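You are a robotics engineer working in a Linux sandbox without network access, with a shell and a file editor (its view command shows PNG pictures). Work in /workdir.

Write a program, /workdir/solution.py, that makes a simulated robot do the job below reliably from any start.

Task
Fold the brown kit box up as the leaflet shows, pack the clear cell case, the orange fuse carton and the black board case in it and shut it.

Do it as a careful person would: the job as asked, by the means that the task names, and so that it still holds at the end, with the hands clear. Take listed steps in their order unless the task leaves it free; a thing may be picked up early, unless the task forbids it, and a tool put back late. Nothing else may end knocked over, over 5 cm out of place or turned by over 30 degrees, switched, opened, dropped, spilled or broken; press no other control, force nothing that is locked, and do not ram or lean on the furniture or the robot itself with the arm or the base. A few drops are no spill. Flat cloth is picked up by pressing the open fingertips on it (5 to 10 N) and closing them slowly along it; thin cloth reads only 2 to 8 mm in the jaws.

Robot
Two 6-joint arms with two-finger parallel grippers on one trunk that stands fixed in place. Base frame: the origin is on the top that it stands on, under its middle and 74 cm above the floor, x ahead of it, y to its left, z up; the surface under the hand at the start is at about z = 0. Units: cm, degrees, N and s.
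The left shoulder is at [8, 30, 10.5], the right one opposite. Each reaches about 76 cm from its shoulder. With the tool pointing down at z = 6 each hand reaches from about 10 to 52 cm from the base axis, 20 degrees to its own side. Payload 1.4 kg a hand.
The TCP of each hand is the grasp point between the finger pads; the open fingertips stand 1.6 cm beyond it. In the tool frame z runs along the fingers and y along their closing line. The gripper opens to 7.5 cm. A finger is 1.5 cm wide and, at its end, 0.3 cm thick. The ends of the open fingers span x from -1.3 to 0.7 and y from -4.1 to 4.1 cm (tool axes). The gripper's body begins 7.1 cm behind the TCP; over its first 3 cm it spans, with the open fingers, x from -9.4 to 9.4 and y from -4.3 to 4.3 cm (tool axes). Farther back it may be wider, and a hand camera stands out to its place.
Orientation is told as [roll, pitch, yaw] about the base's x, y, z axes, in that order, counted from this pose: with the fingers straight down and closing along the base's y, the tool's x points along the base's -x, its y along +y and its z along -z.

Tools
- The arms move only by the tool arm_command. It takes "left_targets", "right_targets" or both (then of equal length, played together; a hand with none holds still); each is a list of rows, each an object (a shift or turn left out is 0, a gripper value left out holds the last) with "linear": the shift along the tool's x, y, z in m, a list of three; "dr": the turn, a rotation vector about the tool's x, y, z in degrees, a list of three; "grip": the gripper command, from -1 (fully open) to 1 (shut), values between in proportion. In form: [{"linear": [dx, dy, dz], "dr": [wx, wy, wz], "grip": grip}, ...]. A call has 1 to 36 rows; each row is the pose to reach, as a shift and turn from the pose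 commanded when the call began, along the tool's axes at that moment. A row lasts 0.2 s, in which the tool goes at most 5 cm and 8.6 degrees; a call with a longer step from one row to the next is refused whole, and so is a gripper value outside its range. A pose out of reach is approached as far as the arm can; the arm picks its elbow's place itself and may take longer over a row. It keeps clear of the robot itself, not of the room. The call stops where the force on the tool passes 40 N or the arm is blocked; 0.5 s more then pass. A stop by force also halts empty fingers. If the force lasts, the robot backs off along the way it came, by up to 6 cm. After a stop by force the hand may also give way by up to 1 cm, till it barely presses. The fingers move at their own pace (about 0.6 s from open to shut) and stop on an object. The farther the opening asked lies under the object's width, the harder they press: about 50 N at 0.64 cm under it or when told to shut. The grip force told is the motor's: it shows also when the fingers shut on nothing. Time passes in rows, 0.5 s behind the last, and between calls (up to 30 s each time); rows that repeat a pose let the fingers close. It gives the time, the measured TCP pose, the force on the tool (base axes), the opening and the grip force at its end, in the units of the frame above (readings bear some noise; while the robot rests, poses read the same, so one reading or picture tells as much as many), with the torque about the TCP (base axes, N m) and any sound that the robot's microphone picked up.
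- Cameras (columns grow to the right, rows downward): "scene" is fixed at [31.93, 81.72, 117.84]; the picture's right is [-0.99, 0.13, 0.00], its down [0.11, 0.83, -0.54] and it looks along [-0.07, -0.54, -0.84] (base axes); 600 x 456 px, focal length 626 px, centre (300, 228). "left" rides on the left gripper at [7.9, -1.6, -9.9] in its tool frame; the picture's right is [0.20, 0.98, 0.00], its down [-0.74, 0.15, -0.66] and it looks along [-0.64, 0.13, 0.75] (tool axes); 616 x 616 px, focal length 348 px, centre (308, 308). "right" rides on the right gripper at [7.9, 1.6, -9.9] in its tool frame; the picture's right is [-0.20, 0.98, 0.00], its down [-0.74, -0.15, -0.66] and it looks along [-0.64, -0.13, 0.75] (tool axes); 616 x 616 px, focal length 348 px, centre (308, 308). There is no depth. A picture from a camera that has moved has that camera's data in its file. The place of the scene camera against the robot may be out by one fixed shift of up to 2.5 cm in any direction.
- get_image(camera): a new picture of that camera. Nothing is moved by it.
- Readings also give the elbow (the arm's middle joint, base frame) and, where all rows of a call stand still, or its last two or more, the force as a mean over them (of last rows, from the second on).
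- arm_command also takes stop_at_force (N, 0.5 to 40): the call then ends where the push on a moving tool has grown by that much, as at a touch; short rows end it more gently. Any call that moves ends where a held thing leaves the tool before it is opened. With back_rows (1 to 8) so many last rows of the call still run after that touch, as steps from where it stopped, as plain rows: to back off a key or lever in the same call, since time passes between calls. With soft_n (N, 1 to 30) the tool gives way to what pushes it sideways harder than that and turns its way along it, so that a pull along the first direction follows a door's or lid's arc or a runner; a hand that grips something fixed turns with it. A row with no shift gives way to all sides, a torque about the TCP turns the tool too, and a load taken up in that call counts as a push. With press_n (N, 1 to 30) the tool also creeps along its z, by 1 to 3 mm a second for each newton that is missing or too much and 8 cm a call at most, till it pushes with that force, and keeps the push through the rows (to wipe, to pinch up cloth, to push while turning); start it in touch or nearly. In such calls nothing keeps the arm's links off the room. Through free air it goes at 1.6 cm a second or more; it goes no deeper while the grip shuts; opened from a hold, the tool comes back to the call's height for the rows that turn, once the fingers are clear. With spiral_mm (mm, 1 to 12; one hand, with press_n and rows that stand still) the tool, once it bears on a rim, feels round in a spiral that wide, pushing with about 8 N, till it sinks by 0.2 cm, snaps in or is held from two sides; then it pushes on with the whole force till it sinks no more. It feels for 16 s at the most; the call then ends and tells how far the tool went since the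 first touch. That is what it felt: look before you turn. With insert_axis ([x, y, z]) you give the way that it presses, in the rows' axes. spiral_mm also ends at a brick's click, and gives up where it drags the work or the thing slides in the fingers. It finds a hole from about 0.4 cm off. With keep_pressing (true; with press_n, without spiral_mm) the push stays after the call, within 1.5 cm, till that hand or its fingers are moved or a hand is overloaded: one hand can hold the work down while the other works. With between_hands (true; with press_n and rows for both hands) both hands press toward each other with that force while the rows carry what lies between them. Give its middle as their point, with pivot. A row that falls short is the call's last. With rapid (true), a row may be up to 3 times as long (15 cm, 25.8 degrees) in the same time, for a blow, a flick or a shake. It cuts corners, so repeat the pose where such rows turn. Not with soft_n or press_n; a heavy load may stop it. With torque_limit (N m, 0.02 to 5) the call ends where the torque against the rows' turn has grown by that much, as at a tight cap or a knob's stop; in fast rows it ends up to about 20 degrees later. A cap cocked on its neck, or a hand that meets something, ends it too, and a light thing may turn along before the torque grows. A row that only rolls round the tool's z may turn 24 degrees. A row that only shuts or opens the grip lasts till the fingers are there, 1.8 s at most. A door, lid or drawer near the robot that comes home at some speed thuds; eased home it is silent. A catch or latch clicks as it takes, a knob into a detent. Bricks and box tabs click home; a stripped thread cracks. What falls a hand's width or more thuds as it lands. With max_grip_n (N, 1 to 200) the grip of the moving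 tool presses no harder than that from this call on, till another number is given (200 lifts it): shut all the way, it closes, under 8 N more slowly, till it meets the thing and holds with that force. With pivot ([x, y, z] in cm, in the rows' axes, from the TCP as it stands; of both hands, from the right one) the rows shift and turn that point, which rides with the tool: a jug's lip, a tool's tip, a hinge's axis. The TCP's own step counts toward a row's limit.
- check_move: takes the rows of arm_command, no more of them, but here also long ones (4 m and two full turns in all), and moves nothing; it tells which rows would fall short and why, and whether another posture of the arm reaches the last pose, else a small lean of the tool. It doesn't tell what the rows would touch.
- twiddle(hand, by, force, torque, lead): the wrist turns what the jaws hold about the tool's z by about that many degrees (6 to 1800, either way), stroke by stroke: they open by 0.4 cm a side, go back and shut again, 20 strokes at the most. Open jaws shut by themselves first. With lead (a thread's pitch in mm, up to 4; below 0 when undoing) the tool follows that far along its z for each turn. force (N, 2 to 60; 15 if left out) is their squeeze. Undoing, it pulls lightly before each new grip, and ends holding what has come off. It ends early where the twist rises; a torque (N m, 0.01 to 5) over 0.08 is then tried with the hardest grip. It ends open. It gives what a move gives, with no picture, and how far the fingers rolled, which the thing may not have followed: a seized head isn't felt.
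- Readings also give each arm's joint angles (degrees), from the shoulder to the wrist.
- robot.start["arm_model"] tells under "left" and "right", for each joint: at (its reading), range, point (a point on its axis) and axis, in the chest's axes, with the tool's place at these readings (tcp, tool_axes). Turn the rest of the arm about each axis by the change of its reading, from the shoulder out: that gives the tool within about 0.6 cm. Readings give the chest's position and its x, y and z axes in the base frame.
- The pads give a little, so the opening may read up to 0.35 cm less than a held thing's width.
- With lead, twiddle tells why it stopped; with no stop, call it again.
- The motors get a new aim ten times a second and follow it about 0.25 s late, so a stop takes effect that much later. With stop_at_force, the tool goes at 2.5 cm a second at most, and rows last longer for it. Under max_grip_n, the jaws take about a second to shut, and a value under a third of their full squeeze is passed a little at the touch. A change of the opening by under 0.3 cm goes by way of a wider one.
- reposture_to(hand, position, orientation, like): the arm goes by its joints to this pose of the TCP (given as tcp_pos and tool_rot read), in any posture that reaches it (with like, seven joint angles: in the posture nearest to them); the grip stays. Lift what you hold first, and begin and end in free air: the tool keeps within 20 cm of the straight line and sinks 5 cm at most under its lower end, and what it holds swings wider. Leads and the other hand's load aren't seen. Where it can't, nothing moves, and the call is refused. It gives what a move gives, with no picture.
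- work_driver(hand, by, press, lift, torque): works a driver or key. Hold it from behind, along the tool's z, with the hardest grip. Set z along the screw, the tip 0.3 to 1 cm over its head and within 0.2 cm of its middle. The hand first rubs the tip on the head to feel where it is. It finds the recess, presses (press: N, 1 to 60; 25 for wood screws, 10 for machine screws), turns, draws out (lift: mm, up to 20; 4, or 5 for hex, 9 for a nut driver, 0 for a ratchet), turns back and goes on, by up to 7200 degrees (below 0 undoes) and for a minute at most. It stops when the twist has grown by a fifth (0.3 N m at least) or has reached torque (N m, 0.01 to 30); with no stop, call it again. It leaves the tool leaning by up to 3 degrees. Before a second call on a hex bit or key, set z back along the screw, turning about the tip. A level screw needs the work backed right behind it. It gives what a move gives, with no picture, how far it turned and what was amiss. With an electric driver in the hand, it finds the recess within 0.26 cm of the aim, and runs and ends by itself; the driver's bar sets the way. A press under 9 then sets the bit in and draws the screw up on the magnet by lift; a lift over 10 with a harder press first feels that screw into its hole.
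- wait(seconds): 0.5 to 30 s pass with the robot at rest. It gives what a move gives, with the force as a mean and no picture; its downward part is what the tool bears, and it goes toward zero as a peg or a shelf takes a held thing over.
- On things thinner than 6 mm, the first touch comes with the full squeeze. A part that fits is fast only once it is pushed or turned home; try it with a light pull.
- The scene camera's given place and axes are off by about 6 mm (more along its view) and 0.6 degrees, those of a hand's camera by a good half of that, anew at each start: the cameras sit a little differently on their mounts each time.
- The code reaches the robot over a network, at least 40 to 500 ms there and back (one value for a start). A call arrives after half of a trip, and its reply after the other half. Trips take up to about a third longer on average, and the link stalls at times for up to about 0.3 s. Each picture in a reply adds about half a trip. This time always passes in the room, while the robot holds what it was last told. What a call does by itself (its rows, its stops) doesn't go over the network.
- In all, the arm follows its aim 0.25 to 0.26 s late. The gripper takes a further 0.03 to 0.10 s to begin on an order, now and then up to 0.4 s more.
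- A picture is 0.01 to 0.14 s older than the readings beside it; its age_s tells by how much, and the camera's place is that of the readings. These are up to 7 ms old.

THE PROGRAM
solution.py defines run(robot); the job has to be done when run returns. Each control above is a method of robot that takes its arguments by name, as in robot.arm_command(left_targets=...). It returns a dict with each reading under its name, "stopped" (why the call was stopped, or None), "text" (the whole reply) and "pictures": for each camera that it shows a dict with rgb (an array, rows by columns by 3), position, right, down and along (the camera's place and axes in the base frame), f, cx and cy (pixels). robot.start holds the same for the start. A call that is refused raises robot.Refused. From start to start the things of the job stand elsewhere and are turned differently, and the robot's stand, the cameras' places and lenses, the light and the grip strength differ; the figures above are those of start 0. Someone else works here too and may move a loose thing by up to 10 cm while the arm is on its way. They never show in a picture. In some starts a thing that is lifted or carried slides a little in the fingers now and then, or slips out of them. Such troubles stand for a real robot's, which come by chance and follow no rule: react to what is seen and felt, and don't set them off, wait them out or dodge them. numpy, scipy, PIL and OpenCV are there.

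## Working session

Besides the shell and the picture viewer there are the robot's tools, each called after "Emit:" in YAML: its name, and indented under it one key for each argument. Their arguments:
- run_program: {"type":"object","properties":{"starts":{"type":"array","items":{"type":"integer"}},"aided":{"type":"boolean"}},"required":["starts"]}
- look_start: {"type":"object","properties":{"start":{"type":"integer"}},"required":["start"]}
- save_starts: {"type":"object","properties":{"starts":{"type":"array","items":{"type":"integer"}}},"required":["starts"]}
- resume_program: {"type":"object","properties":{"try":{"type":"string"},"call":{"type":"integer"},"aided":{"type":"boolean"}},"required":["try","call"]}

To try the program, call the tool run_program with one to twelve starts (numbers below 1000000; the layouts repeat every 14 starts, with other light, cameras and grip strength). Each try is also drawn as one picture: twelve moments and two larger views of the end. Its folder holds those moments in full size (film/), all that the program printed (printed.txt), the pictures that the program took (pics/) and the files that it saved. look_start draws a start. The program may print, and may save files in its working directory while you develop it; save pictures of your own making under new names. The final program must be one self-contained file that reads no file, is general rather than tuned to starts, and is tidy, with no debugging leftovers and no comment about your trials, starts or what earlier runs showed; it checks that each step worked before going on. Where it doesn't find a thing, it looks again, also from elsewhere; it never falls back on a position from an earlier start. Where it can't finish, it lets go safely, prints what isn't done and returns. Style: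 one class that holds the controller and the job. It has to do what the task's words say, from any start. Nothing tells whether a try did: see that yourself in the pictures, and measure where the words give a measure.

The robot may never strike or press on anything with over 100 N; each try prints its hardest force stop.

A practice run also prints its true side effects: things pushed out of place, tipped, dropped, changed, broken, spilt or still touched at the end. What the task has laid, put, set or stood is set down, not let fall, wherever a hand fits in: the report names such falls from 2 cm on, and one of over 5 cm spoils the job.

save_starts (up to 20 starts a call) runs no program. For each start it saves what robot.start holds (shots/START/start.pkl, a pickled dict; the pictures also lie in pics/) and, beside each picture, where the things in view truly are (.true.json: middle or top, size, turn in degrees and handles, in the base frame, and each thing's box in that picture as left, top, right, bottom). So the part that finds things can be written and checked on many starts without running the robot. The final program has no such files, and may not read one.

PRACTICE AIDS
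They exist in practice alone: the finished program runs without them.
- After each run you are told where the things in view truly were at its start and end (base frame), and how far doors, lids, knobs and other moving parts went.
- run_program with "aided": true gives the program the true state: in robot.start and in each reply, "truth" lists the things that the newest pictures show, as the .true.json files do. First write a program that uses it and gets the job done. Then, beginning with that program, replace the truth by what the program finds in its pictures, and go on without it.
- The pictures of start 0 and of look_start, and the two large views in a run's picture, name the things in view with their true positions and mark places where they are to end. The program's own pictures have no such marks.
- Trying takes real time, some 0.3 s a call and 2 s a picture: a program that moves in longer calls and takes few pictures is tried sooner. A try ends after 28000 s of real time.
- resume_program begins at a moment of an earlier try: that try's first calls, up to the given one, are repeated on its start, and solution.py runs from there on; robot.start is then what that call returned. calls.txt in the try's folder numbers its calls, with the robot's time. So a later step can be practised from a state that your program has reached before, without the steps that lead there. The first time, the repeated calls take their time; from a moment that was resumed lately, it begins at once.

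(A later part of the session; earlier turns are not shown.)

View /workdir/runs/080_start118/film.png

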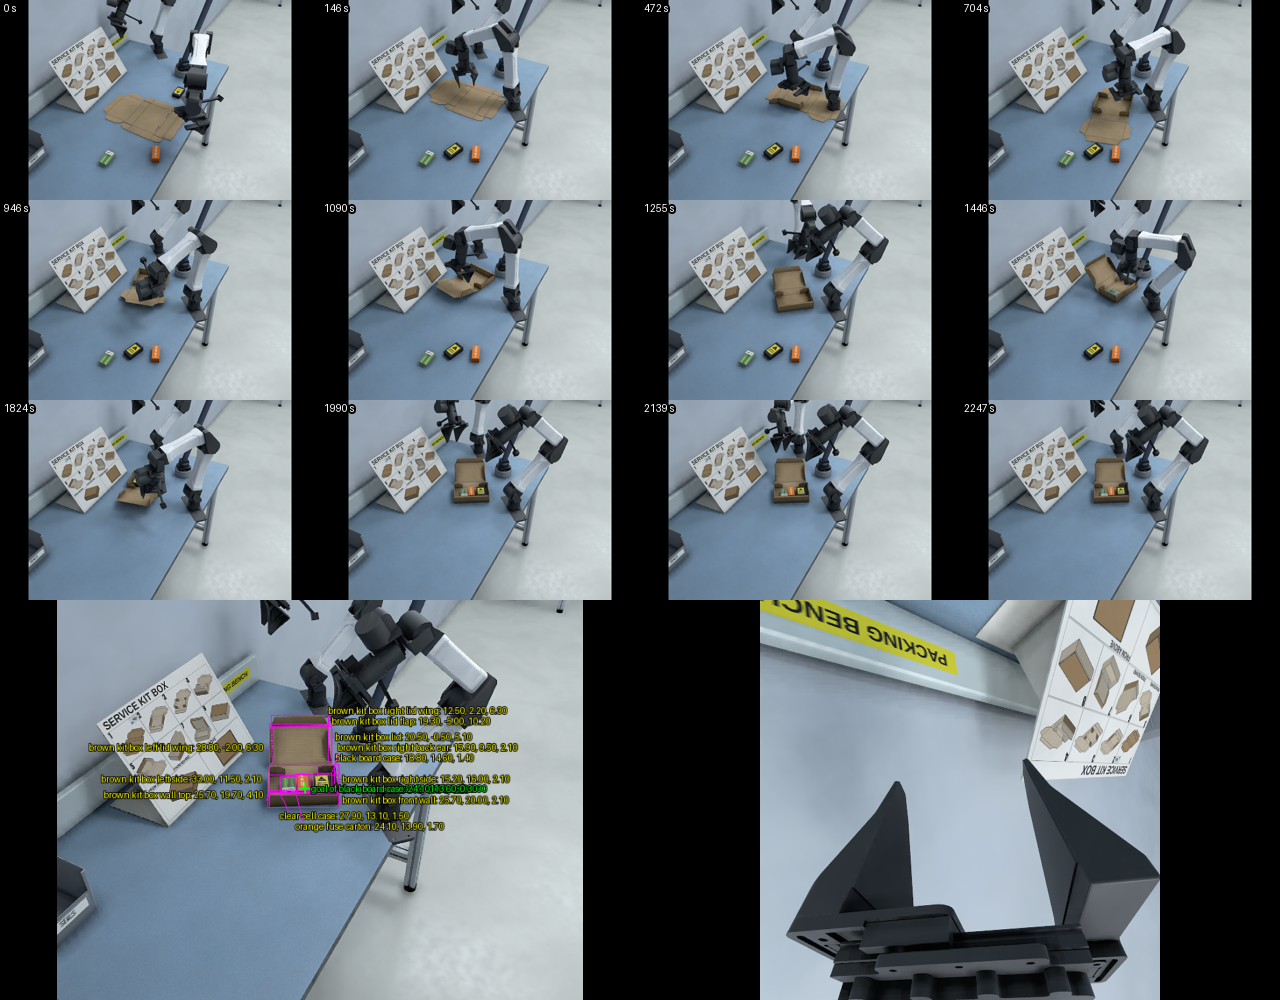

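```bash
cd /workdir; awk '/STEP 21/{f=1} f' runs/080_start118/log.txt | cut -c1-230 | head -130
```

```text
#883 t1604 STEP 21 shut shut_lid cpu83 pics152
#883 t1604   station shut 0.7 [ 25.   2. 180.] cpu2.1
#883 t1604  slide right [ 0.  -9.3  1.7] [ 0.  0. -1.] 23 [ 25.   2. 180.]
#888 t1618   see right True 45 3 d [0.1 0.  0.2] err [ 0.  -0.2 -1.3] 
#889 t1619   slide r [ 0.  -9.4  2.8] e[ 0.  -0.1  0.1] F[-1. -1.  3.] w2.5 | 
#890 t1623   slide r [-0.1 -9.2  1.6] e[-0.1  0.1 -0.1] F[-2.  0.  2.] w0.2 | box[20.8 -8.7 91. ]
#898 t1634   slide r [-0.2 -9.   6.2] e[-0.2  0.3 -0.5] F[ 3.  8. -4.] w2.5 | box[  25.     2.4 -179. ]
#900 t1635   see right False 63 62 d [0. 0. 0.] err [ 0.1 -0.4 -0.9] 
#903 t1643   search scene True [  24.7    1.4 -179.6] err [-0.3 -1.  -0.6]
#903 t1643 PLAN shut [  24.7    1.4 -179.6] 0.6 left [16.8 -4.5 13.7] [ 0.   0.3 -1. ] -1 hold[-2.5  6.   2.6][-0.  -0.6 -0.8] hold[ 7.2 -4.5  2. ][-0.3 -0.2 -0.9]
#906 t1648   see right True 101 2 d [-0.1  0.7 -0.4] err [-0.4 -0.3 -1. ] 
#907 t1650   take r [-2.5  6.   3.7] e[ 0.  -0.   0.1] F[-3.  0.  1.] w0.0 | 
#908 t1652   take r [-2.3  6.2  2.4] e[ 0.2  0.2 -0.2] F[-1.  0. 15.] w0.0 | 
#911 t1657   see left True 158 0 d [ 0.1 -0.1 -0.2] err [-0.2 -0.3 -1.2] 
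#912 t1658   take l [16.8 -4.5 13.7] e[-0.1 -0.  -0. ] F[ 1. -0.  1.] w6.9 | 
#913 t1660   behind l [16.2 -4.6  8.8] e[-0.2 -0.1  0.1] F[1. 1. 2.] w6.9 | 
#915 t1666   draw l [-2.7 -4.7 11.2] e[ 0.5 -0.2  0.1] F[3. 1. 5.] w6.8 | LBE=90 back=91 lid=36 LW=104
#916 t1668   draw_lid r [-5.8  7.1  7. ] e[ 0.2 -0.1 -0.2] F[ 7.  1. -2.] w0.0 | LW=102
#921 t1674   swing f3 l [-4.8 -4.7  9.1] e[ 0.4 -0.2 -0.4] F[-2.  2.  1.] w6.8 | lid=60
#924 t1685   draw_lid r [ 7.1 -4.3  1.7] e[-0.   0.3 -0.3] F[2. 3. 1.] w0.0 | 
#925 t1687   cradle l [-3.  -4.8  8.1] e[ 0.  -0.3 -0.4] F[ 2. -1. -1.] w6.0 r [ 6.8 -4.2  1.8] e[-0.4  0.3 -0.2] F[1. 4. 0.] w0.0 | lid=63 flap=65 box[  25.1    2.4 -180. ]
#926 t1689   squeeze l [-1.9 -4.8  7.6] e[ 0.9 -0.3 -0.3] F[-0. -2. -0.] w5.5 r [ 6.7 -4.2  1.8] e[-0.5  0.4 -0.2] F[ 4.  3. -0.] w0.0 | back=88 lid=66 flap=101
#927 t1690   squeeze l [-2.1 -4.8  7.4] e[ 0.4 -0.3 -0.3] F[ 1. -2. -0.] w4.7 r [ 6.8 -4.2  1.8] e[-0.4  0.3 -0.2] F[3. 1. 1.] w0.0 | back=83 lid=72 flap=104
#928 t1690   squeeze l [-1.9 -4.8  7.3] e[ 0.2 -0.3 -0.1] F[ 0. -2.  3.] w3.7 r [ 6.8 -4.2  1.8] e[-0.4  0.3 -0.3] F[2. 3. 1.] w0.0 | RBE=89 flap=121
#929 t1692   tuck l [-2.2 -4.7  6.1] e[ 0.5 -0.2  1.3] F[-2. -1. 10.] w3.7 r [ 6.8 -4.2  1.8] e[-0.4  0.3 -0.3] F[2. 2. 1.] w0.0 | lid=76 flap=124
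#930 t1695   press l [-2.6 -4.7  6.8] e[ 1.2 -0.2  2.2] F[ 2. -2. 23.] w5.4 r [ 7.1 -4.4  1.7] e[-0.1  0.2 -0.3] F[1. 1. 1.] w0.0 | back=88 lid=74 flap=81 LW=104
#931 t1696   shut_lid r [ 8.2 -4.5  5. ] e[-0.   0.1 -0.3] F[-0.  0. -3.] w0.0 | 
#939 t1714   see left True 135 1 d [ 0.1 -0.1 -0.5] err [-0.2 -0.4 -0.7] {'back': 45, 'lid': 44, 'flap': 72}
#943 t1722   see left True 107 14 d [0.2 0.  0. ] err [-0.  -0.4 -0.7] {'back': 47, 'lid': 42, 'flap': 72}
#944 t1722 SAW back 47/45±1.5 lid 42/42±1.6 flap 72/53±5.6 | LBE=85 back=45 lid=42 flap=53 LW=102
#948 t1731   see right True 183 22 d [ 0.1  0.1 -0.2] err [ 0.1 -0.3 -0.9] {'back': 46, 'lid': 41, 'flap': 72}
#951 t1734   see right True 200 22 d [ 0.  -0.1 -0.1] err [ 0.1 -0.4 -1. ] {'back': 46, 'lid': 41, 'flap': 72}
#952 t1734 SAW back 46/45±1.4 lid 41/42±1.3 flap 72/53±6.2 | 
#952 t1734 STEP 22 reopen reopen_lid cpu89 pics163
#952 t1734   station reopen 1.37 [24.  3. 55.] cpu0.5
#952 t1734  slide left [0.  9.3 1.7] [ 0.  0. -1.] 27 [  24.    3. -305.]
#956 t1743   see left True 86 1 d [-0.1  0.1  0.2] err [ 0.  -0.3 -0.7] 
#957 t1745   slide l [-0.   9.2  2.5] e[-0.  -0.1 -0.2] F[ 4. -5.  1.] w2.6 | 
#958 t1748   slide l [-0.   9.3  1.7] e[-0. -0.  0.] F[ 1. -2.  2.] w0.2 | 
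#967 t1760   slide l [0.3 9.3 6.7] e[ 0.3  0.  -0. ] F[-1. -2. -2.] w2.6 | box[24.1  3.5 56. ]
#969 t1762   see left True 117 0 d [0.3 0.3 0.6] err [ 0.1 -0.2 -0.3] 
#969 t1762 PLAN reopen [24.2  3.3 55.7] 2.0 left [-0.6  4.5 17.5] [ 0.  -0.4 -0.9] 0 hold[-2.5 -6.   2.5][ 0.2 -0.1 -1. ]
#974 t1775   see right True 61 5 d [-0.  -0.  -0.1] err [ 0.1 -0.2 -0.4] 
#975 t1776   take r [-2.5 -5.9  3.5] e[ 0.   0.1 -0. ] F[ 0. -0.  2.] w0.0 | 
#976 t1778   take r [-2.7 -5.9  2.4] e[-0.2  0.1 -0.1] F[-4. -0. 12.] w0.0 | 
#979 t1782   see left True 175 6 d [0.  0.  0.1] err [ 0.1 -0.2 -0.3] 
#980 t1783   take l [-0.6  4.4 17.4] e[-0.  -0.1 -0.1] F[1. 0. 1.] w0.0 | 
#981 t1785   front l [-0.6  4.3 10.8] e[ 0.  -0.2  0.4] F[-2. -2.  4.] w0.0 | flap=56
#983 t1790   open l [20.1  4.7  1.1] e[ 0.1  0.2 -0.3] F[-1.  0.  4.] w0.0 | back=0 lid=3 flap=54
#993 t1800   unbend f4 l [24.5  4.4  0.5] e[ 0.7 -0.1 -0.1] F[ 2. -1.  6.] w0.0 | lid=-0 flap=0
#995 t1808   off l [16.1  4.5  9. ] e[ 0.   0.  -0.1] F[ 1.  1. -3.] w0.0 | back=7 lid=9 flap=20
#1000 t1820   see left True 204 0 d [-0.1 -0.1 -0.3] err [ 0.  -0.3 -0.6] {'back': 7, 'lid': 8, 'flap': 22}
#1003 t1824   see left True 130 0 d [ 0.  -0.   0.2] err [ 0.1 -0.4 -0.4] {'back': 7, 'lid': 9, 'flap': 22}
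#1004 t1824 SAW back 7/7±1.4 lid 9/9±1.8 flap 22/20±2.3 | 
#1004 t1824 STEP 23 flap fold_wing cpu92 pics170
#1004 t1824   station flap 1.32 [ 24.  18. -95.] cpu0.8
#1004 t1824  slide left [0.  9.3 1.7] [ 0.  0. -1.] 34 [ 24.  18. -95.]
#1008 t1834   see left True 39 5 d [-0. -0. -0.] err [ 0.  -0.4 -0.4] 
#1009 t1836   slide l [0.1 9.3 2.7] e[ 0.1 -0.   0. ] F[ 0. -2.  2.] w2.6 | 
#1010 t1839   slide l [0.  9.4 1.6] e[ 0.   0.1 -0.1] F[1. 1. 1.] w0.2 | 
#1021 t1855   slide l [0.  9.2 6.6] e[ 0.  -0.1 -0.1] F[-0. -2. -3.] w2.7 | box[ 23.9  18.1 -94. ]
#1023 t1856   see left True 43 5 d [ 0.2 -0.1  0.5] err [ 0.1 -0.2 -0.4] 
#1023 t1856 PLAN flap [ 24.   17.9 -94.4] 1.6 right [26.7 -2.7  6. ] [-0.6  0.1 -0.8] 0 hold[14.1 -3.   0.3][ 0.4 -0.2 -0.9]
#1027 t1863   see left True 82 2 d [ 0.1 -0.   0.1] err [ 0.2 -0.2 -0.3] 
#1028 t1864   take l [13.5 -2.9  3.2] e[-0.1  0.1  0.1] F[2. 0. 2.] w0.0 | 
#1032 t1872   see right True 63 0 d [-0.   0.1 -0.1] err [ 0.2 -0.1 -0.4] 
#1033 t1873   take r [26.8 -2.7  5.8] e[ 0.1  0.  -0.2] F[ 3.  3. -2.] w0.0 | 
#1034 t1875   under r [24.1 -2.7  0.7] e[ 0.2 -0.  -0.4] F[ 4. -0.  0.] w0.0 | 
#1035 t1876   down r [23.8 -2.7  0.5] e[-0.1 -0.  -0.1] F[1. 0. 4.] w0.0 | 
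#1036 t1878   fold_wing l [13.9 -2.8  1.4] e[-0.1  0.2  0.1] F[-2.  0.  3.] w0.0 | back=2
#1037 t1880   fold_wing l [14.  -2.7  0.2] e[-0.1  0.3 -0.1] F[-7. -1. 26.] w0.0 | back=-0 lid=0 flap=43
#1051 t1892   sweep f6 r [22.  -2.6  1.5] e[-0.3  0.4 -0.1] F[10.  3. -2.] w0.0 | flap=108
#1053 t1902   back r [24.1 -2.7  6.3] e[ 0.  -0.  -0.1] F[-1. -1. -4.] w0.0 | flap=53
#1058 t1914   see right True 206 4 d [0.7 1.5 1.1] err [ 0.3 -0.4 -1.3] {'flap': 62, 'back': 21}
#1061 t1919   see right True 217 2 d [ 0.1  0.1 -0.1] err [ 0.4 -0.3 -1.5] {'flap': 56, 'back': 21}
#1062 t1919 SAW flap 56/53±1.6 back 21/15±1.4 | back=15 lid=18 box[ 24.4  19.9 -92. ]
#1062 t1919 STEP 24 lid raise_back cpu94 pics177
#1062 t1919   station lid 1.06 [  24.    13.5 -105. ] cpu0.4
#1062 t1919  slide left [0.  9.3 1.7] [ 0.  0. -1.] 6 [  24.    13.5 -105. ]
#1067 t1930   see left True 36 1 d [-0.1  0.   0. ] err [ 0.4 -0.3 -1.5] 
#1068 t1932   slide l [0.  9.5 2.9] e[0.  0.2 0.2] F[-0.  1.  0.] w2.6 | 
#1069 t1935   slide l [-0.1  9.2  1.7] e[-0.1 -0.1 -0. ] F[-0.  0.  3.] w0.2 | box[ 24.8  19.9 -92. ]
#1073 t1941   slide l [-0.2  9.3  6.6] e[-0.2 -0.  -0.1] F[-1. -1. -2.] w2.6 | box[  24.1   13.8 -104. ]
#1075 t1942   see left False 34 85 d [0. 0. 0.] err [-0.1 -0.3 -1.1] 
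#1078 t1949   search scene True [  24.1   12.9 -105. ] err [-0.  -0.9 -1. ]
#1078 t1949 PLAN lid [  24.1   12.9 -105. ] 1.2 right [23.6  2.4  8. ] [-0.3 -0.3 -0.9] 0 hold[-2.5 -6.   2.5][ 0.2  0.1 -1. ]
#1081 t1952   see left True 90 3 d [ 0.1  0.6 -0.1] err [ 0.1 -0.4 -1.1] 
#1082 t1954   take l [-2.7 -5.9  3.4] e[-0.2  0.1 -0.1] F[2. 1. 2.] w0.0 | 
#1083 t1956   take l [-2.8 -5.9  2.5] e[-0.3  0.1  0. ] F[-1. -0. 16.] w0.0 | 
#1087 t1964   see right True 22 2 d [ 0.   0.1 -0.1] err [ 0.1 -0.3 -1.2] 
#1088 t1965   take r [23.6  2.3  7.8] e[-0.  -0.1 -0.2] F[3. 1. 1.] w0.0 | 
#1089 t1966   under r [23.6  2.2  0.9] e[ 0.  -0.2 -0. ] F[1. 0. 3.] w0.0 | 
#1091 t1972   raise r [ 4.3  3.1 14. ] e[-0.8  0.1  0.1] F[ 8. -2. -4.] w0.0 | back=62 lid=51
#1093 t1981   back r [20.2  2.3 13.7] e[-0.  -0.1 -0.1] F[-1. -2. -4.] w0.0 | back=18 lid=20
#1098 t1989   see right True 201 7 d [0.2 0.1 0.3] err [ 0.2 -0.2 -0.9] {'back': 24}
#1099 t1989 SAW back 24/18±1.8 | 
#1099 t1989   station lid 1.37 [  24.3   13.6 -104.9] cpu0.4
#1099 t1989 PLAN lid [  24.3   13.6 -104.9] 1.1 right [23.6  2.4  8. ] [-0.3 -0.3 -0.9] 0 hold[-2.5 -6.   2.5][ 0.2 -0.1 -1. ]
#1104 t2001   see left True 101 2 d [-0.2 -0.1 -0.4] err [ 0.1 -0.3 -1.4] 
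#1105 t2002   take l [-2.6 -5.9  3.5] e[-0.1  0.1  0. ] F[1. 3. 2.] w0.0 | 
#1106 t2004   take l [-2.7 -5.8  2.6] e[-0.2  0.2  0.1] F[-2.  1. 15.] w0.0 | 
#1110 t2012   see right None 5 2 d [0. 0. 0.] err [ 0.1 -0.3 -1.4] 
#1111 t2014   take r [23.5  2.4  7.9] e[-0.1  0.  -0.1] F[1. 0. 2.] w0.0 | 
#1112 t2015   under r [23.5  2.4  1. ] e[-0.1  0.   0. ] F[ 1. -1.  4.] w0.0 | 
#1114 t2021   raise r [ 4.3  3.1 13.9] e[-0.8  0.1 -0. ] F[ 8. -1. -4.] w0.0 | back=62 lid=52
#1116 t2030   back r [20.2  2.5 13.8] e[ 0.   0.1 -0. ] F[ 1. -2. -4.] w0.0 | back=18 lid=20
#1121 t2039   see right True 229 0 d [ 0.  -0.2  0.6] err [ 0.1 -0.4 -0.8] {'back': 23}
#1122 t2039 SAW back 23/18±1.8 | 
#1122 t2039   station lid 1.38 [  24.2   13.4 -104.8] cpu0.4
#1122 t2039 PLAN lid [  24.2   13.4 -104.8] 1.1 right [23.6  2.4  8. ] [-0.3 -0.3 -0.9] 0 hold[-2.5 -6.   2.5][ 0.2 -0.1 -1. ]
#1127 t2051   see left True 109 2 d [-0.1  0.1 -0.3] err [ 0.  -0.3 -1.1] 
#1128 t2052   take l [-2.6 -5.8  3.6] e[-0.1  0.2  0.1] F[1. 1. 3.] w0.0 | 
#1129 t2054   take l [-2.7 -5.8  2.5] e[-0.2  0.2  0. ] F[-1.  1. 16.] w0.0 | 
#1133 t2062   see right None 2 0 d [0. 0. 0.] err [ 0.  -0.3 -1.1] 
#1134 t2063   take r [23.5  2.3  7.8] e[-0.1 -0.1 -0.1] F[ 1. -0.  1.] w0.0 | 
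#1135 t2065   under r [23.5  2.4  0.8] e[-0.2  0.  -0.2] F[ 1. -1.  3.] w0.0 | 
#1137 t2071   raise r [ 4.3  3.1 14.1] e[-0.8  0.1  0.2] F[ 4. -1. -1.] w0.0 | back=62 lid=51
#1139 t2080   back r [20.1  2.4 13.6] e[-0.1  0.1 -0.2] F[-1. -1. -3.] w0.0 | back=18 lid=20
#1144 t2089   see right True 234 1 d [ 0.1 -0.   0.1] err [ 0.1 -0.3 -1.1] {'back': 21}
#1145 t2089 SAW back 21/18±1.7 | 
#1145 t2089   station lid 1.38 [  24.2   13.5 -105.1] cpu0.4
#1145 t2089 PLAN lid [  24.2   13.5 -105.1] 1.1 right [23.6  2.4  8. ] [-0.3 -0.3 -0.9] 0 hold[-2.5 -6.   2.5][ 0.2 -0.1 -1. ]
#1150 t2101   see left True 110 1 d [-0.1  0.  -0.1] err [ 0.  -0.3 -1.2] 
#1151 t2102   take l [-2.4 -5.9  3.4] e[ 0.1  0.1 -0.1] F[-1.  2.  3.] w0.0 | 
#1152 t2104   take l [-2.6 -5.7  2.6] e[-0.1  0.3  0.1] F[-0.  2. 16.] w0.0 | 
#1156 t2112   see right None 8 1 d [0. 0. 0.] err [ 0.  -0.3 -1.2] 
#1157 t2113   take r [23.6  2.3  7.9] e[-0.1 -0.1 -0.1] F[1. 0. 2.] w0.0 | 
#1158 t2114   under r [23.6  2.2  0.9] e[-0.1 -0.1 -0.1] F[ 1. -1.  3.] w0.0 | 
#1160 t2120   raise r [ 4.3  3.1 14. ] e[-0.8  0.1  0.1] F[ 8. -1. -4.] w0.0 | back=62 lid=51
#1162 t2130   back r [20.2  2.4 13.7] e[ 0.   0.  -0.1] F[-2. -1. -3.] w0.0 | back=18 lid=20
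```

```bash
cd /workdir; awk '/STEP 21/{f=1} f' runs/080_start123/log.txt | cut -c1-230 | head -150
```

```text
#903 t1574 STEP 21 shut shut_lid cpu65 pics156
#903 t1574   station shut 0.11 [  22.5   13.  -162. ] cpu3.9
#903 t1574  slide left [0.  9.3 1.7] [ 0.  0. -1.] 40 [  22.5   13.  -162. ]
#906 t1581   see left True 73 6 d [ 0. -0.  0.] err [-0.3  0.3  0.3] 
#907 t1583   slide l [-0.1  9.3  2.5] e[-0.1  0.  -0.2] F[0. 1. 2.] w2.6 | 
#908 t1586   slide l [-0.1  9.3  1.5] e[-0.1  0.  -0.2] F[0. 0. 3.] w0.2 | 
#920 t1603   slide l [-0.   9.1  6.6] e[-0.  -0.2 -0.1] F[ 1.  0. -2.] w2.6 | box[  22.9   12.6 -162. ]
#922 t1604   see left True 32 13 d [-0.1 -0.1  0.7] err [-0.5  0.4  0.7] 
#922 t1604 PLAN shut [  22.4   13.  -161.3] 0.4 left [16.8 -4.5 13.7] [ 0.  0. -1.] -1 hold[-2.5  6.   2.6][-0.  -0.6 -0.8] hold[ 7.2 -4.6  1.9][-0.4 -0.4 -0.8]
#928 t1618   see right True 71 1 d [-0.1 -0.  -0. ] err [-0.6  0.3  0.7] 
#929 t1619   take r [-2.4  5.9  3.9] e[ 0.1 -0.1  0.3] F[-3. -1.  4.] w0.0 | 
#930 t1621   take r [-2.3  6.   2.4] e[ 0.2  0.  -0.2] F[ 2.  1. 14.] w0.0 | 
#933 t1626   see left True 161 3 d [-0.   0.1 -0.2] err [-0.6  0.4  0.5] 
#934 t1627   take l [17.  -4.4 13.7] e[ 0.1  0.1 -0.1] F[1. 4. 2.] w6.8 | 
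#935 t1628   behind l [16.4 -4.5  8.8] e[0.1 0.  0.1] F[2. 3. 4.] w6.8 | 
#937 t1635   draw l [-2.6 -4.5 11. ] e[ 0.5  0.  -0.1] F[3. 1. 5.] w6.8 | lid=36 back=91
#938 t1637   draw_lid r [-5.9  7.2  7.1] e[ 0.1  0.  -0.1] F[ 3.  1. -1.] w0.0 | 
#947 t1649   swing f8 l [-3.8 -5.   9.4] e[ 1.4 -0.5 -0.1] F[-1.  1.  9.] w6.9 | flap=56 lid=43 box[  24.4   13.1 -168. ]
#950 t1661   draw_lid r [ 7.2 -4.5  1.8] e[ 0.   0.2 -0.2] F[ 3.  4. -0.] w0.0 | 
#951 t1663     ! ['stopped in row 7 (left hand): the held thing left the tool; the commanded pose is now the measured one'] [0.1, -1.3, 1.0] [0.1, -0.3, 0.9]
#952 t1664   cradle l [-0.8 -5.6  9.1] e[ 2.2 -1.1  0.5] F[ 3.  1. 12.] w6.2 r [ 6.6 -4.5  2. ] e[-0.5  0.2  0.1] F[ 2.  6. -0.] w0.0 | lid=45 back=74
#953 t1665     ! ['stopped in row 2 (left hand): the held thing left the tool; the commanded pose is now the measured one'] [3.3, -4.2, 2.8] [-0.7, 0.4, 0.2]
#954 t1667   squeeze l [ 0.  -5.5  8. ] e[ 2.9 -1.   0. ] F[ 5. -3.  1.] w5.6 r [ 5.4 -4.4  2.7] e[-1.7  0.2  0.8] F[ 2.  7. -0.] w0.0 | flap=62 lid=42
#955 t1668     ! ['stopped in row 2 (left hand): the held thing left the tool; the commanded pose is now the measured one'] [4.6, -3.8, 1.3] [-0.5, -0.9, 0.2]
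#956 t1669   squeeze l [-0.7 -5.3  8. ] e[ 1.8 -0.8  0.4] F[ 4. -2.  4.] w4.8 r [ 6.6 -4.8  2.2] e[-0.6 -0.2  0.3] F[ 0.  2. -0.] w0.0 | lid=34 back=84 box[  24.9   13.2 -169. ]
#957 t1671     ! ['stopped in row 1 (left hand): the held thing left the tool; the commanded pose is now the measured one'] [-0.4, -0.1, -0.3] [0.9, 1.2, 0.0]
#958 t1672   squeeze l [ 0.4 -5.6  8.1] e[ 2.6 -1.1  0.7] F[ 4. -2. 11.] w3.7 r [ 6.7 -4.7  2.1] e[-0.4 -0.1  0.2] F[0. 5. 0.] w0.0 | lid=38 back=76 box[  25.1   13.2 -168. ]
#959 t1674   tuck l [-0.6 -5.4  6.4] e[ 2.1 -0.9  1.7] F[ 5. -3.  9.] w3.8 r [ 6.7 -4.8  2.1] e[-0.4 -0.1  0.2] F[0. 3. 0.] w0.0 | flap=68 lid=54 box[  25.3   13.4 -167. ]
#960 t1677   press l [-3.3 -4.6  4.3] e[ 0.6 -0.1 -0.3] F[-2.  2.  2.] w5.0 r [ 6.8 -4.8  2.1] e[-0.4 -0.2  0.2] F[1. 3. 1.] w0.0 | flap=79 lid=95 back=0 box[  33.    14.1 -169. ]
#961 t1678   shut_lid r [ 8.2 -4.5  4.7] e[ 0.   0.1 -0.4] F[-1.  1. -3.] w0.0 | flap=74 box[  33.2   14.  -170. ]
#971 t1706   see left False 26 62 d [0. 0. 0.] err [ -0.3  -6.1 -88.5] {'back': 88, 'lid': 92, 'flap': 88}
#975 t1714   see left False 33 96 d [0. 0. 0.] err [ -0.3  -6.5 -86.5] {'back': 88, 'lid': 92, 'flap': 88}
#978 t1717   search scene False [  22.3   13.  -161.5] err [ -0.3  -6.5 -86.5]
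#978 t1717   search scene False [  22.3   13.  -161.5] err [ -0.3  -6.5 -86.5]
#981 t1724   search left False [  22.3   13.  -161.5] err [ -0.3  -6.5 -86.5]
#981 t1724   search left False [  22.3   13.  -161.5] err [ -0.3  -6.5 -86.5]
#984 t1731   search left False [  22.3   13.  -161.5] err [ -0.3  -6.5 -86.5]
#984 t1731   search left False [  22.3   13.  -161.5] err [ -0.3  -6.5 -86.5]
#985 t1731   search scene False [  22.3   13.  -161.5] err [ -0.3  -6.5 -86.5]
#985 t1731   search scene True [ 23.   15.9 100.1] err [  0.4  -3.6 175.1]
#986 t1731 SAW back 86/20±4.5 lid 90/53±4.4 flap 88/58±6.2 | flap=58 lid=53 back=20 box[ 22.6  19.5 -75. ]
#990 t1744   see right True 117 53 d [-1.   0.1  0. ] err [   0.2   -3.5 -178.9] {'back': 80, 'lid': 62, 'flap': 74}
#993 t1749   see right False 65 46 d [0. 0. 0.] err [   0.2   -3.5 -178.9] {'back': 80, 'lid': 62, 'flap': 74}
#994 t1749 SAW back 80/28±2.7 lid 62/66±3.5 flap 74/62±4.5 | flap=62 lid=66 back=28 box[ 21.9  19.5 -81. ]
#994 t1749 STEP 22 reopen reopen_lid cpu81 pics170
#994 t1749   station reopen -9.0 None cpu3.1
#994 t1749   station reopen -9.0 None cpu3.1
#994 t1749   station reopen -9.0 None cpu3.1
#994 t1749   station reopen -9.0 None cpu3.1
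#994 t1749 LET GO Trouble('the arms have no room')
#1001 t1773   search scene False [ 22.1  16.  100.1] err [   0.2   -3.5 -178.9]
#1001 t1773   search scene False [ 22.1  16.  100.1] err [   0.2   -3.5 -178.9]
#1004 t1779   search left False [ 22.1  16.  100.1] err [   0.2   -3.5 -178.9]
#1004 t1779   search left False [ 22.1  16.  100.1] err [   0.2   -3.5 -178.9]
#1007 t1783   search left False [ 22.1  16.  100.1] err [   0.2   -3.5 -178.9]
#1007 t1783   search left False [ 22.1  16.  100.1] err [   0.2   -3.5 -178.9]
#1008 t1783   search scene False [ 22.1  16.  100.1] err [   0.2   -3.5 -178.9]
#1008 t1783   search scene False [ 22.1  16.  100.1] err [   0.2   -3.5 -178.9]
#1013 t1796   search right False [ 22.1  16.  100.1] err [   0.3   -3.5 -178.9]
#1013 t1796   search right False [ 22.1  16.  100.1] err [   0.3   -3.5 -178.9]
#1017 t1804   search right False [ 22.1  16.  100.1] err [   0.6   -3.4 -175.9]
#1017 t1804   search right False [ 22.1  16.  100.1] err [   0.6   -3.4 -175.9]
#1018 t1804   search scene False [ 22.1  16.  100.1] err [   0.6   -3.4 -175.9]
#1018 t1804   search scene False [ 22.1  16.  100.1] err [   0.6   -3.4 -175.9]
#1020 t1810   search scene False [ 22.1  16.  100.1] err [   0.6   -3.4 -175.9]
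#1020 t1810   search scene False [ 22.1  16.  100.1] err [   0.6   -3.4 -175.9]
#1023 t1813   search left False [ 22.1  16.  100.1] err [   0.6   -3.4 -175.9]
#1023 t1813   search left False [ 22.1  16.  100.1] err [   0.6   -3.4 -175.9]
#1026 t1816   search left False [ 22.1  16.  100.1] err [   0.6   -3.4 -175.9]
#1026 t1816   search left False [ 22.1  16.  100.1] err [   0.6   -3.4 -175.9]
#1029 t1822   search left False [ 22.1  16.  100.1] err [   0.6   -3.4 -175.9]
#1029 t1822   search left False [ 22.1  16.  100.1] err [   0.6   -3.4 -175.9]
#1030 t1822   search scene False [ 22.1  16.  100.1] err [   0.6   -3.4 -175.9]
#1030 t1822   search scene False [ 22.1  16.  100.1] err [   0.6   -3.4 -175.9]
#1034 t1827   search right False [ 22.1  16.  100.1] err [   0.6   -3.4 -175.9]
#1034 t1827   search right False [ 22.1  16.  100.1] err [   0.6   -3.4 -175.9]
#1037 t1831   search right False [ 22.1  16.  100.1] err [   0.6   -3.4 -175.9]
#1037 t1831   search right False [ 22.1  16.  100.1] err [   0.6   -3.4 -175.9]
#1040 t1836   search right False [ 22.1  16.  100.1] err [   0.6   -3.4 -175.9]
#1040 t1836   search right False [ 22.1  16.  100.1] err [   0.6   -3.4 -175.9]
#1041 t1836   search scene False [ 22.1  16.  100.1] err [   0.6   -3.4 -175.9]
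#1041 t1836   search scene False [ 22.1  16.  100.1] err [   0.6   -3.4 -175.9]
#1042 t1839 LET GO Trouble('the box is nowhere to be seen')
#1047 t1844   search scene False [ 22.1  16.  100.1] err [   0.6   -3.4 -175.9]
#1047 t1844   search scene False [ 22.1  16.  100.1] err [   0.6   -3.4 -175.9]
#1050 t1849   search left False [ 22.1  16.  100.1] err [   0.6   -3.4 -175.9]
#1050 t1849   search left False [ 22.1  16.  100.1] err [   0.6   -3.4 -175.9]
#1053 t1851   search left False [ 22.1  16.  100.1] err [   0.6   -3.4 -175.9]
#1053 t1851   search left False [ 22.1  16.  100.1] err [   0.6   -3.4 -175.9]
#1054 t1851   search scene False [ 22.1  16.  100.1] err [   0.6   -3.4 -175.9]
#1054 t1851   search scene False [ 22.1  16.  100.1] err [   0.6   -3.4 -175.9]
#1059 t1866   search right False [ 22.1  16.  100.1] err [   0.6   -3.4 -175.9]
#1059 t1866   search right False [ 22.1  16.  100.1] err [   0.6   -3.4 -175.9]
#1063 t1878   search right False [ 22.1  16.  100.1] err [   0.6   -3.4 -175.9]
#1063 t1878   search right False [ 22.1  16.  100.1] err [   0.6   -3.4 -175.9]
#1064 t1878   search scene False [ 22.1  16.  100.1] err [   0.6   -3.4 -175.9]
#1064 t1878   search scene False [ 22.1  16.  100.1] err [   0.6   -3.4 -175.9]
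#1066 t1883   search scene False [ 22.1  16.  100.1] err [   0.6   -3.4 -175.9]
#1066 t1883   search scene False [ 22.1  16.  100.1] err [   0.6   -3.4 -175.9]
#1069 t1886   search left False [ 22.1  16.  100.1] err [   0.6   -3.4 -175.9]
#1069 t1886   search left False [ 22.1  16.  100.1] err [   0.6   -3.4 -175.9]
#1072 t1890   search left False [ 22.1  16.  100.1] err [   0.6   -3.4 -175.9]
#1072 t1890   search left False [ 22.1  16.  100.1] err [   0.6   -3.4 -175.9]
#1075 t1895   search left False [ 22.1  16.  100.1] err [   0.6   -3.4 -175.9]
#1075 t1895   search left False [ 22.1  16.  100.1] err [   0.6   -3.4 -175.9]
#1076 t1895   search scene False [ 22.1  16.  100.1] err [   0.6   -3.4 -175.9]
#1076 t1895   search scene False [ 22.1  16.  100.1] err [   0.6   -3.4 -175.9]
#1080 t1900   search right False [ 22.1  16.  100.1] err [   0.6   -3.4 -175.9]
#1080 t1900   search right False [ 22.1  16.  100.1] err [   0.6   -3.4 -175.9]
#1083 t1904   search right False [ 22.1  16.  100.1] err [   0.6   -3.4 -175.9]
#1083 t1904   search right False [ 22.1  16.  100.1] err [   0.6   -3.4 -175.9]
#1086 t1909   search right False [ 22.1  16.  100.1] err [   0.6   -3.4 -175.9]
#1086 t1909   search right False [ 22.1  16.  100.1] err [   0.6   -3.4 -175.9]
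#1087 t1909   search scene False [ 22.1  16.  100.1] err [   0.6   -3.4 -175.9]
#1087 t1909   search scene False [ 22.1  16.  100.1] err [   0.6   -3.4 -175.9]
#1088 t1912 LET GO Trouble('the box is nowhere to be seen')
#1093 t1917   search scene False [ 22.1  16.  100.1] err [   0.6   -3.4 -175.9]
#1093 t1917   search scene False [ 22.1  16.  100.1] err [   0.6   -3.4 -175.9]
#1097 t1925   search left False [ 22.1  16.  100.1] err [   0.6   -3.4 -175.9]
#1097 t1925   search left False [ 22.1  16.  100.1] err [   0.6   -3.4 -175.9]
#1100 t1928   search left False [ 22.1  16.  100.1] err [   0.6   -3.4 -175.9]
#1100 t1928   search left False [ 22.1  16.  100.1] err [   0.6   -3.4 -175.9]
#1101 t1928   search scene False [ 22.1  16.  100.1] err [   0.6   -3.4 -175.9]
#1101 t1928   search scene False [ 22.1  16.  100.1] err [   0.6   -3.4 -175.9]
#1105 t1938   search right False [ 22.1  16.  100.1] err [   0.6   -3.4 -175.9]
#1105 t1938   search right False [ 22.1  16.  100.1] err [   0.6   -3.4 -175.9]
#1108 t1944   search right True [22.3 10.5 95.8] err [  0.8  -8.9 179.8]
#1108 t1944   station reopen -9.0 None cpu3.2
#1108 t1944   station reopen -9.0 None cpu3.3
#1108 t1944   station reopen -9.0 None cpu3.3
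#1108 t1944   station reopen -9.0 None cpu3.4
#1108 t1944 LET GO Trouble('the arms have no room')
#1114 t1968   search scene False [22.3 10.5 95.8] err [  0.8  -8.9 179.8]
#1114 t1968   search scene False [22.3 10.5 95.8] err [  0.8  -8.9 179.8]
#1117 t1972   search left False [22.3 10.5 95.8] err [  0.8  -8.9 179.8]
#1117 t1972   search left False [22.3 10.5 95.8] err [  0.8  -8.9 179.8]
#1120 t1974   search left False [22.3 10.5 95.8] err [  0.8  -8.9 179.8]
#1120 t1974   search left False [22.3 10.5 95.8] err [  0.8  -8.9 179.8]
#1121 t1974   search scene False [22.3 10.5 95.8] err [  0.8  -8.9 179.8]
#1121 t1974   search scene False [22.3 10.5 95.8] err [  0.8  -8.9 179.8]
#1125 t1983   search right False [22.3 10.5 95.8] err [  0.8  -8.9 179.8]
#1125 t1983   search right False [22.3 10.5 95.8] err [  0.8  -8.9 179.8]
#1129 t1992   search right False [22.3 10.5 95.8] err [  0.8  -8.9 179.8]
#1129 t1992   search right False [22.3 10.5 95.8] err [  0.8  -8.9 179.8]
#1130 t1992   search scene False [22.3 10.5 95.8] err [  0.8  -8.9 179.8]
#1130 t1992   search scene False [22.3 10.5 95.8] err [  0.8  -8.9 179.8]
#1133 t2002   search scene False [22.3 10.5 95.8] err [  0.8  -8.9 179.8]
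#1133 t2002   search scene False [22.3 10.5 95.8] err [  0.8  -8.9 179.8]
#1136 t2005   search left False [22.3 10.5 95.8] err [  0.8  -8.9 179.8]
#1136 t2005   search left False [22.3 10.5 95.8] err [  0.8  -8.9 179.8]
```

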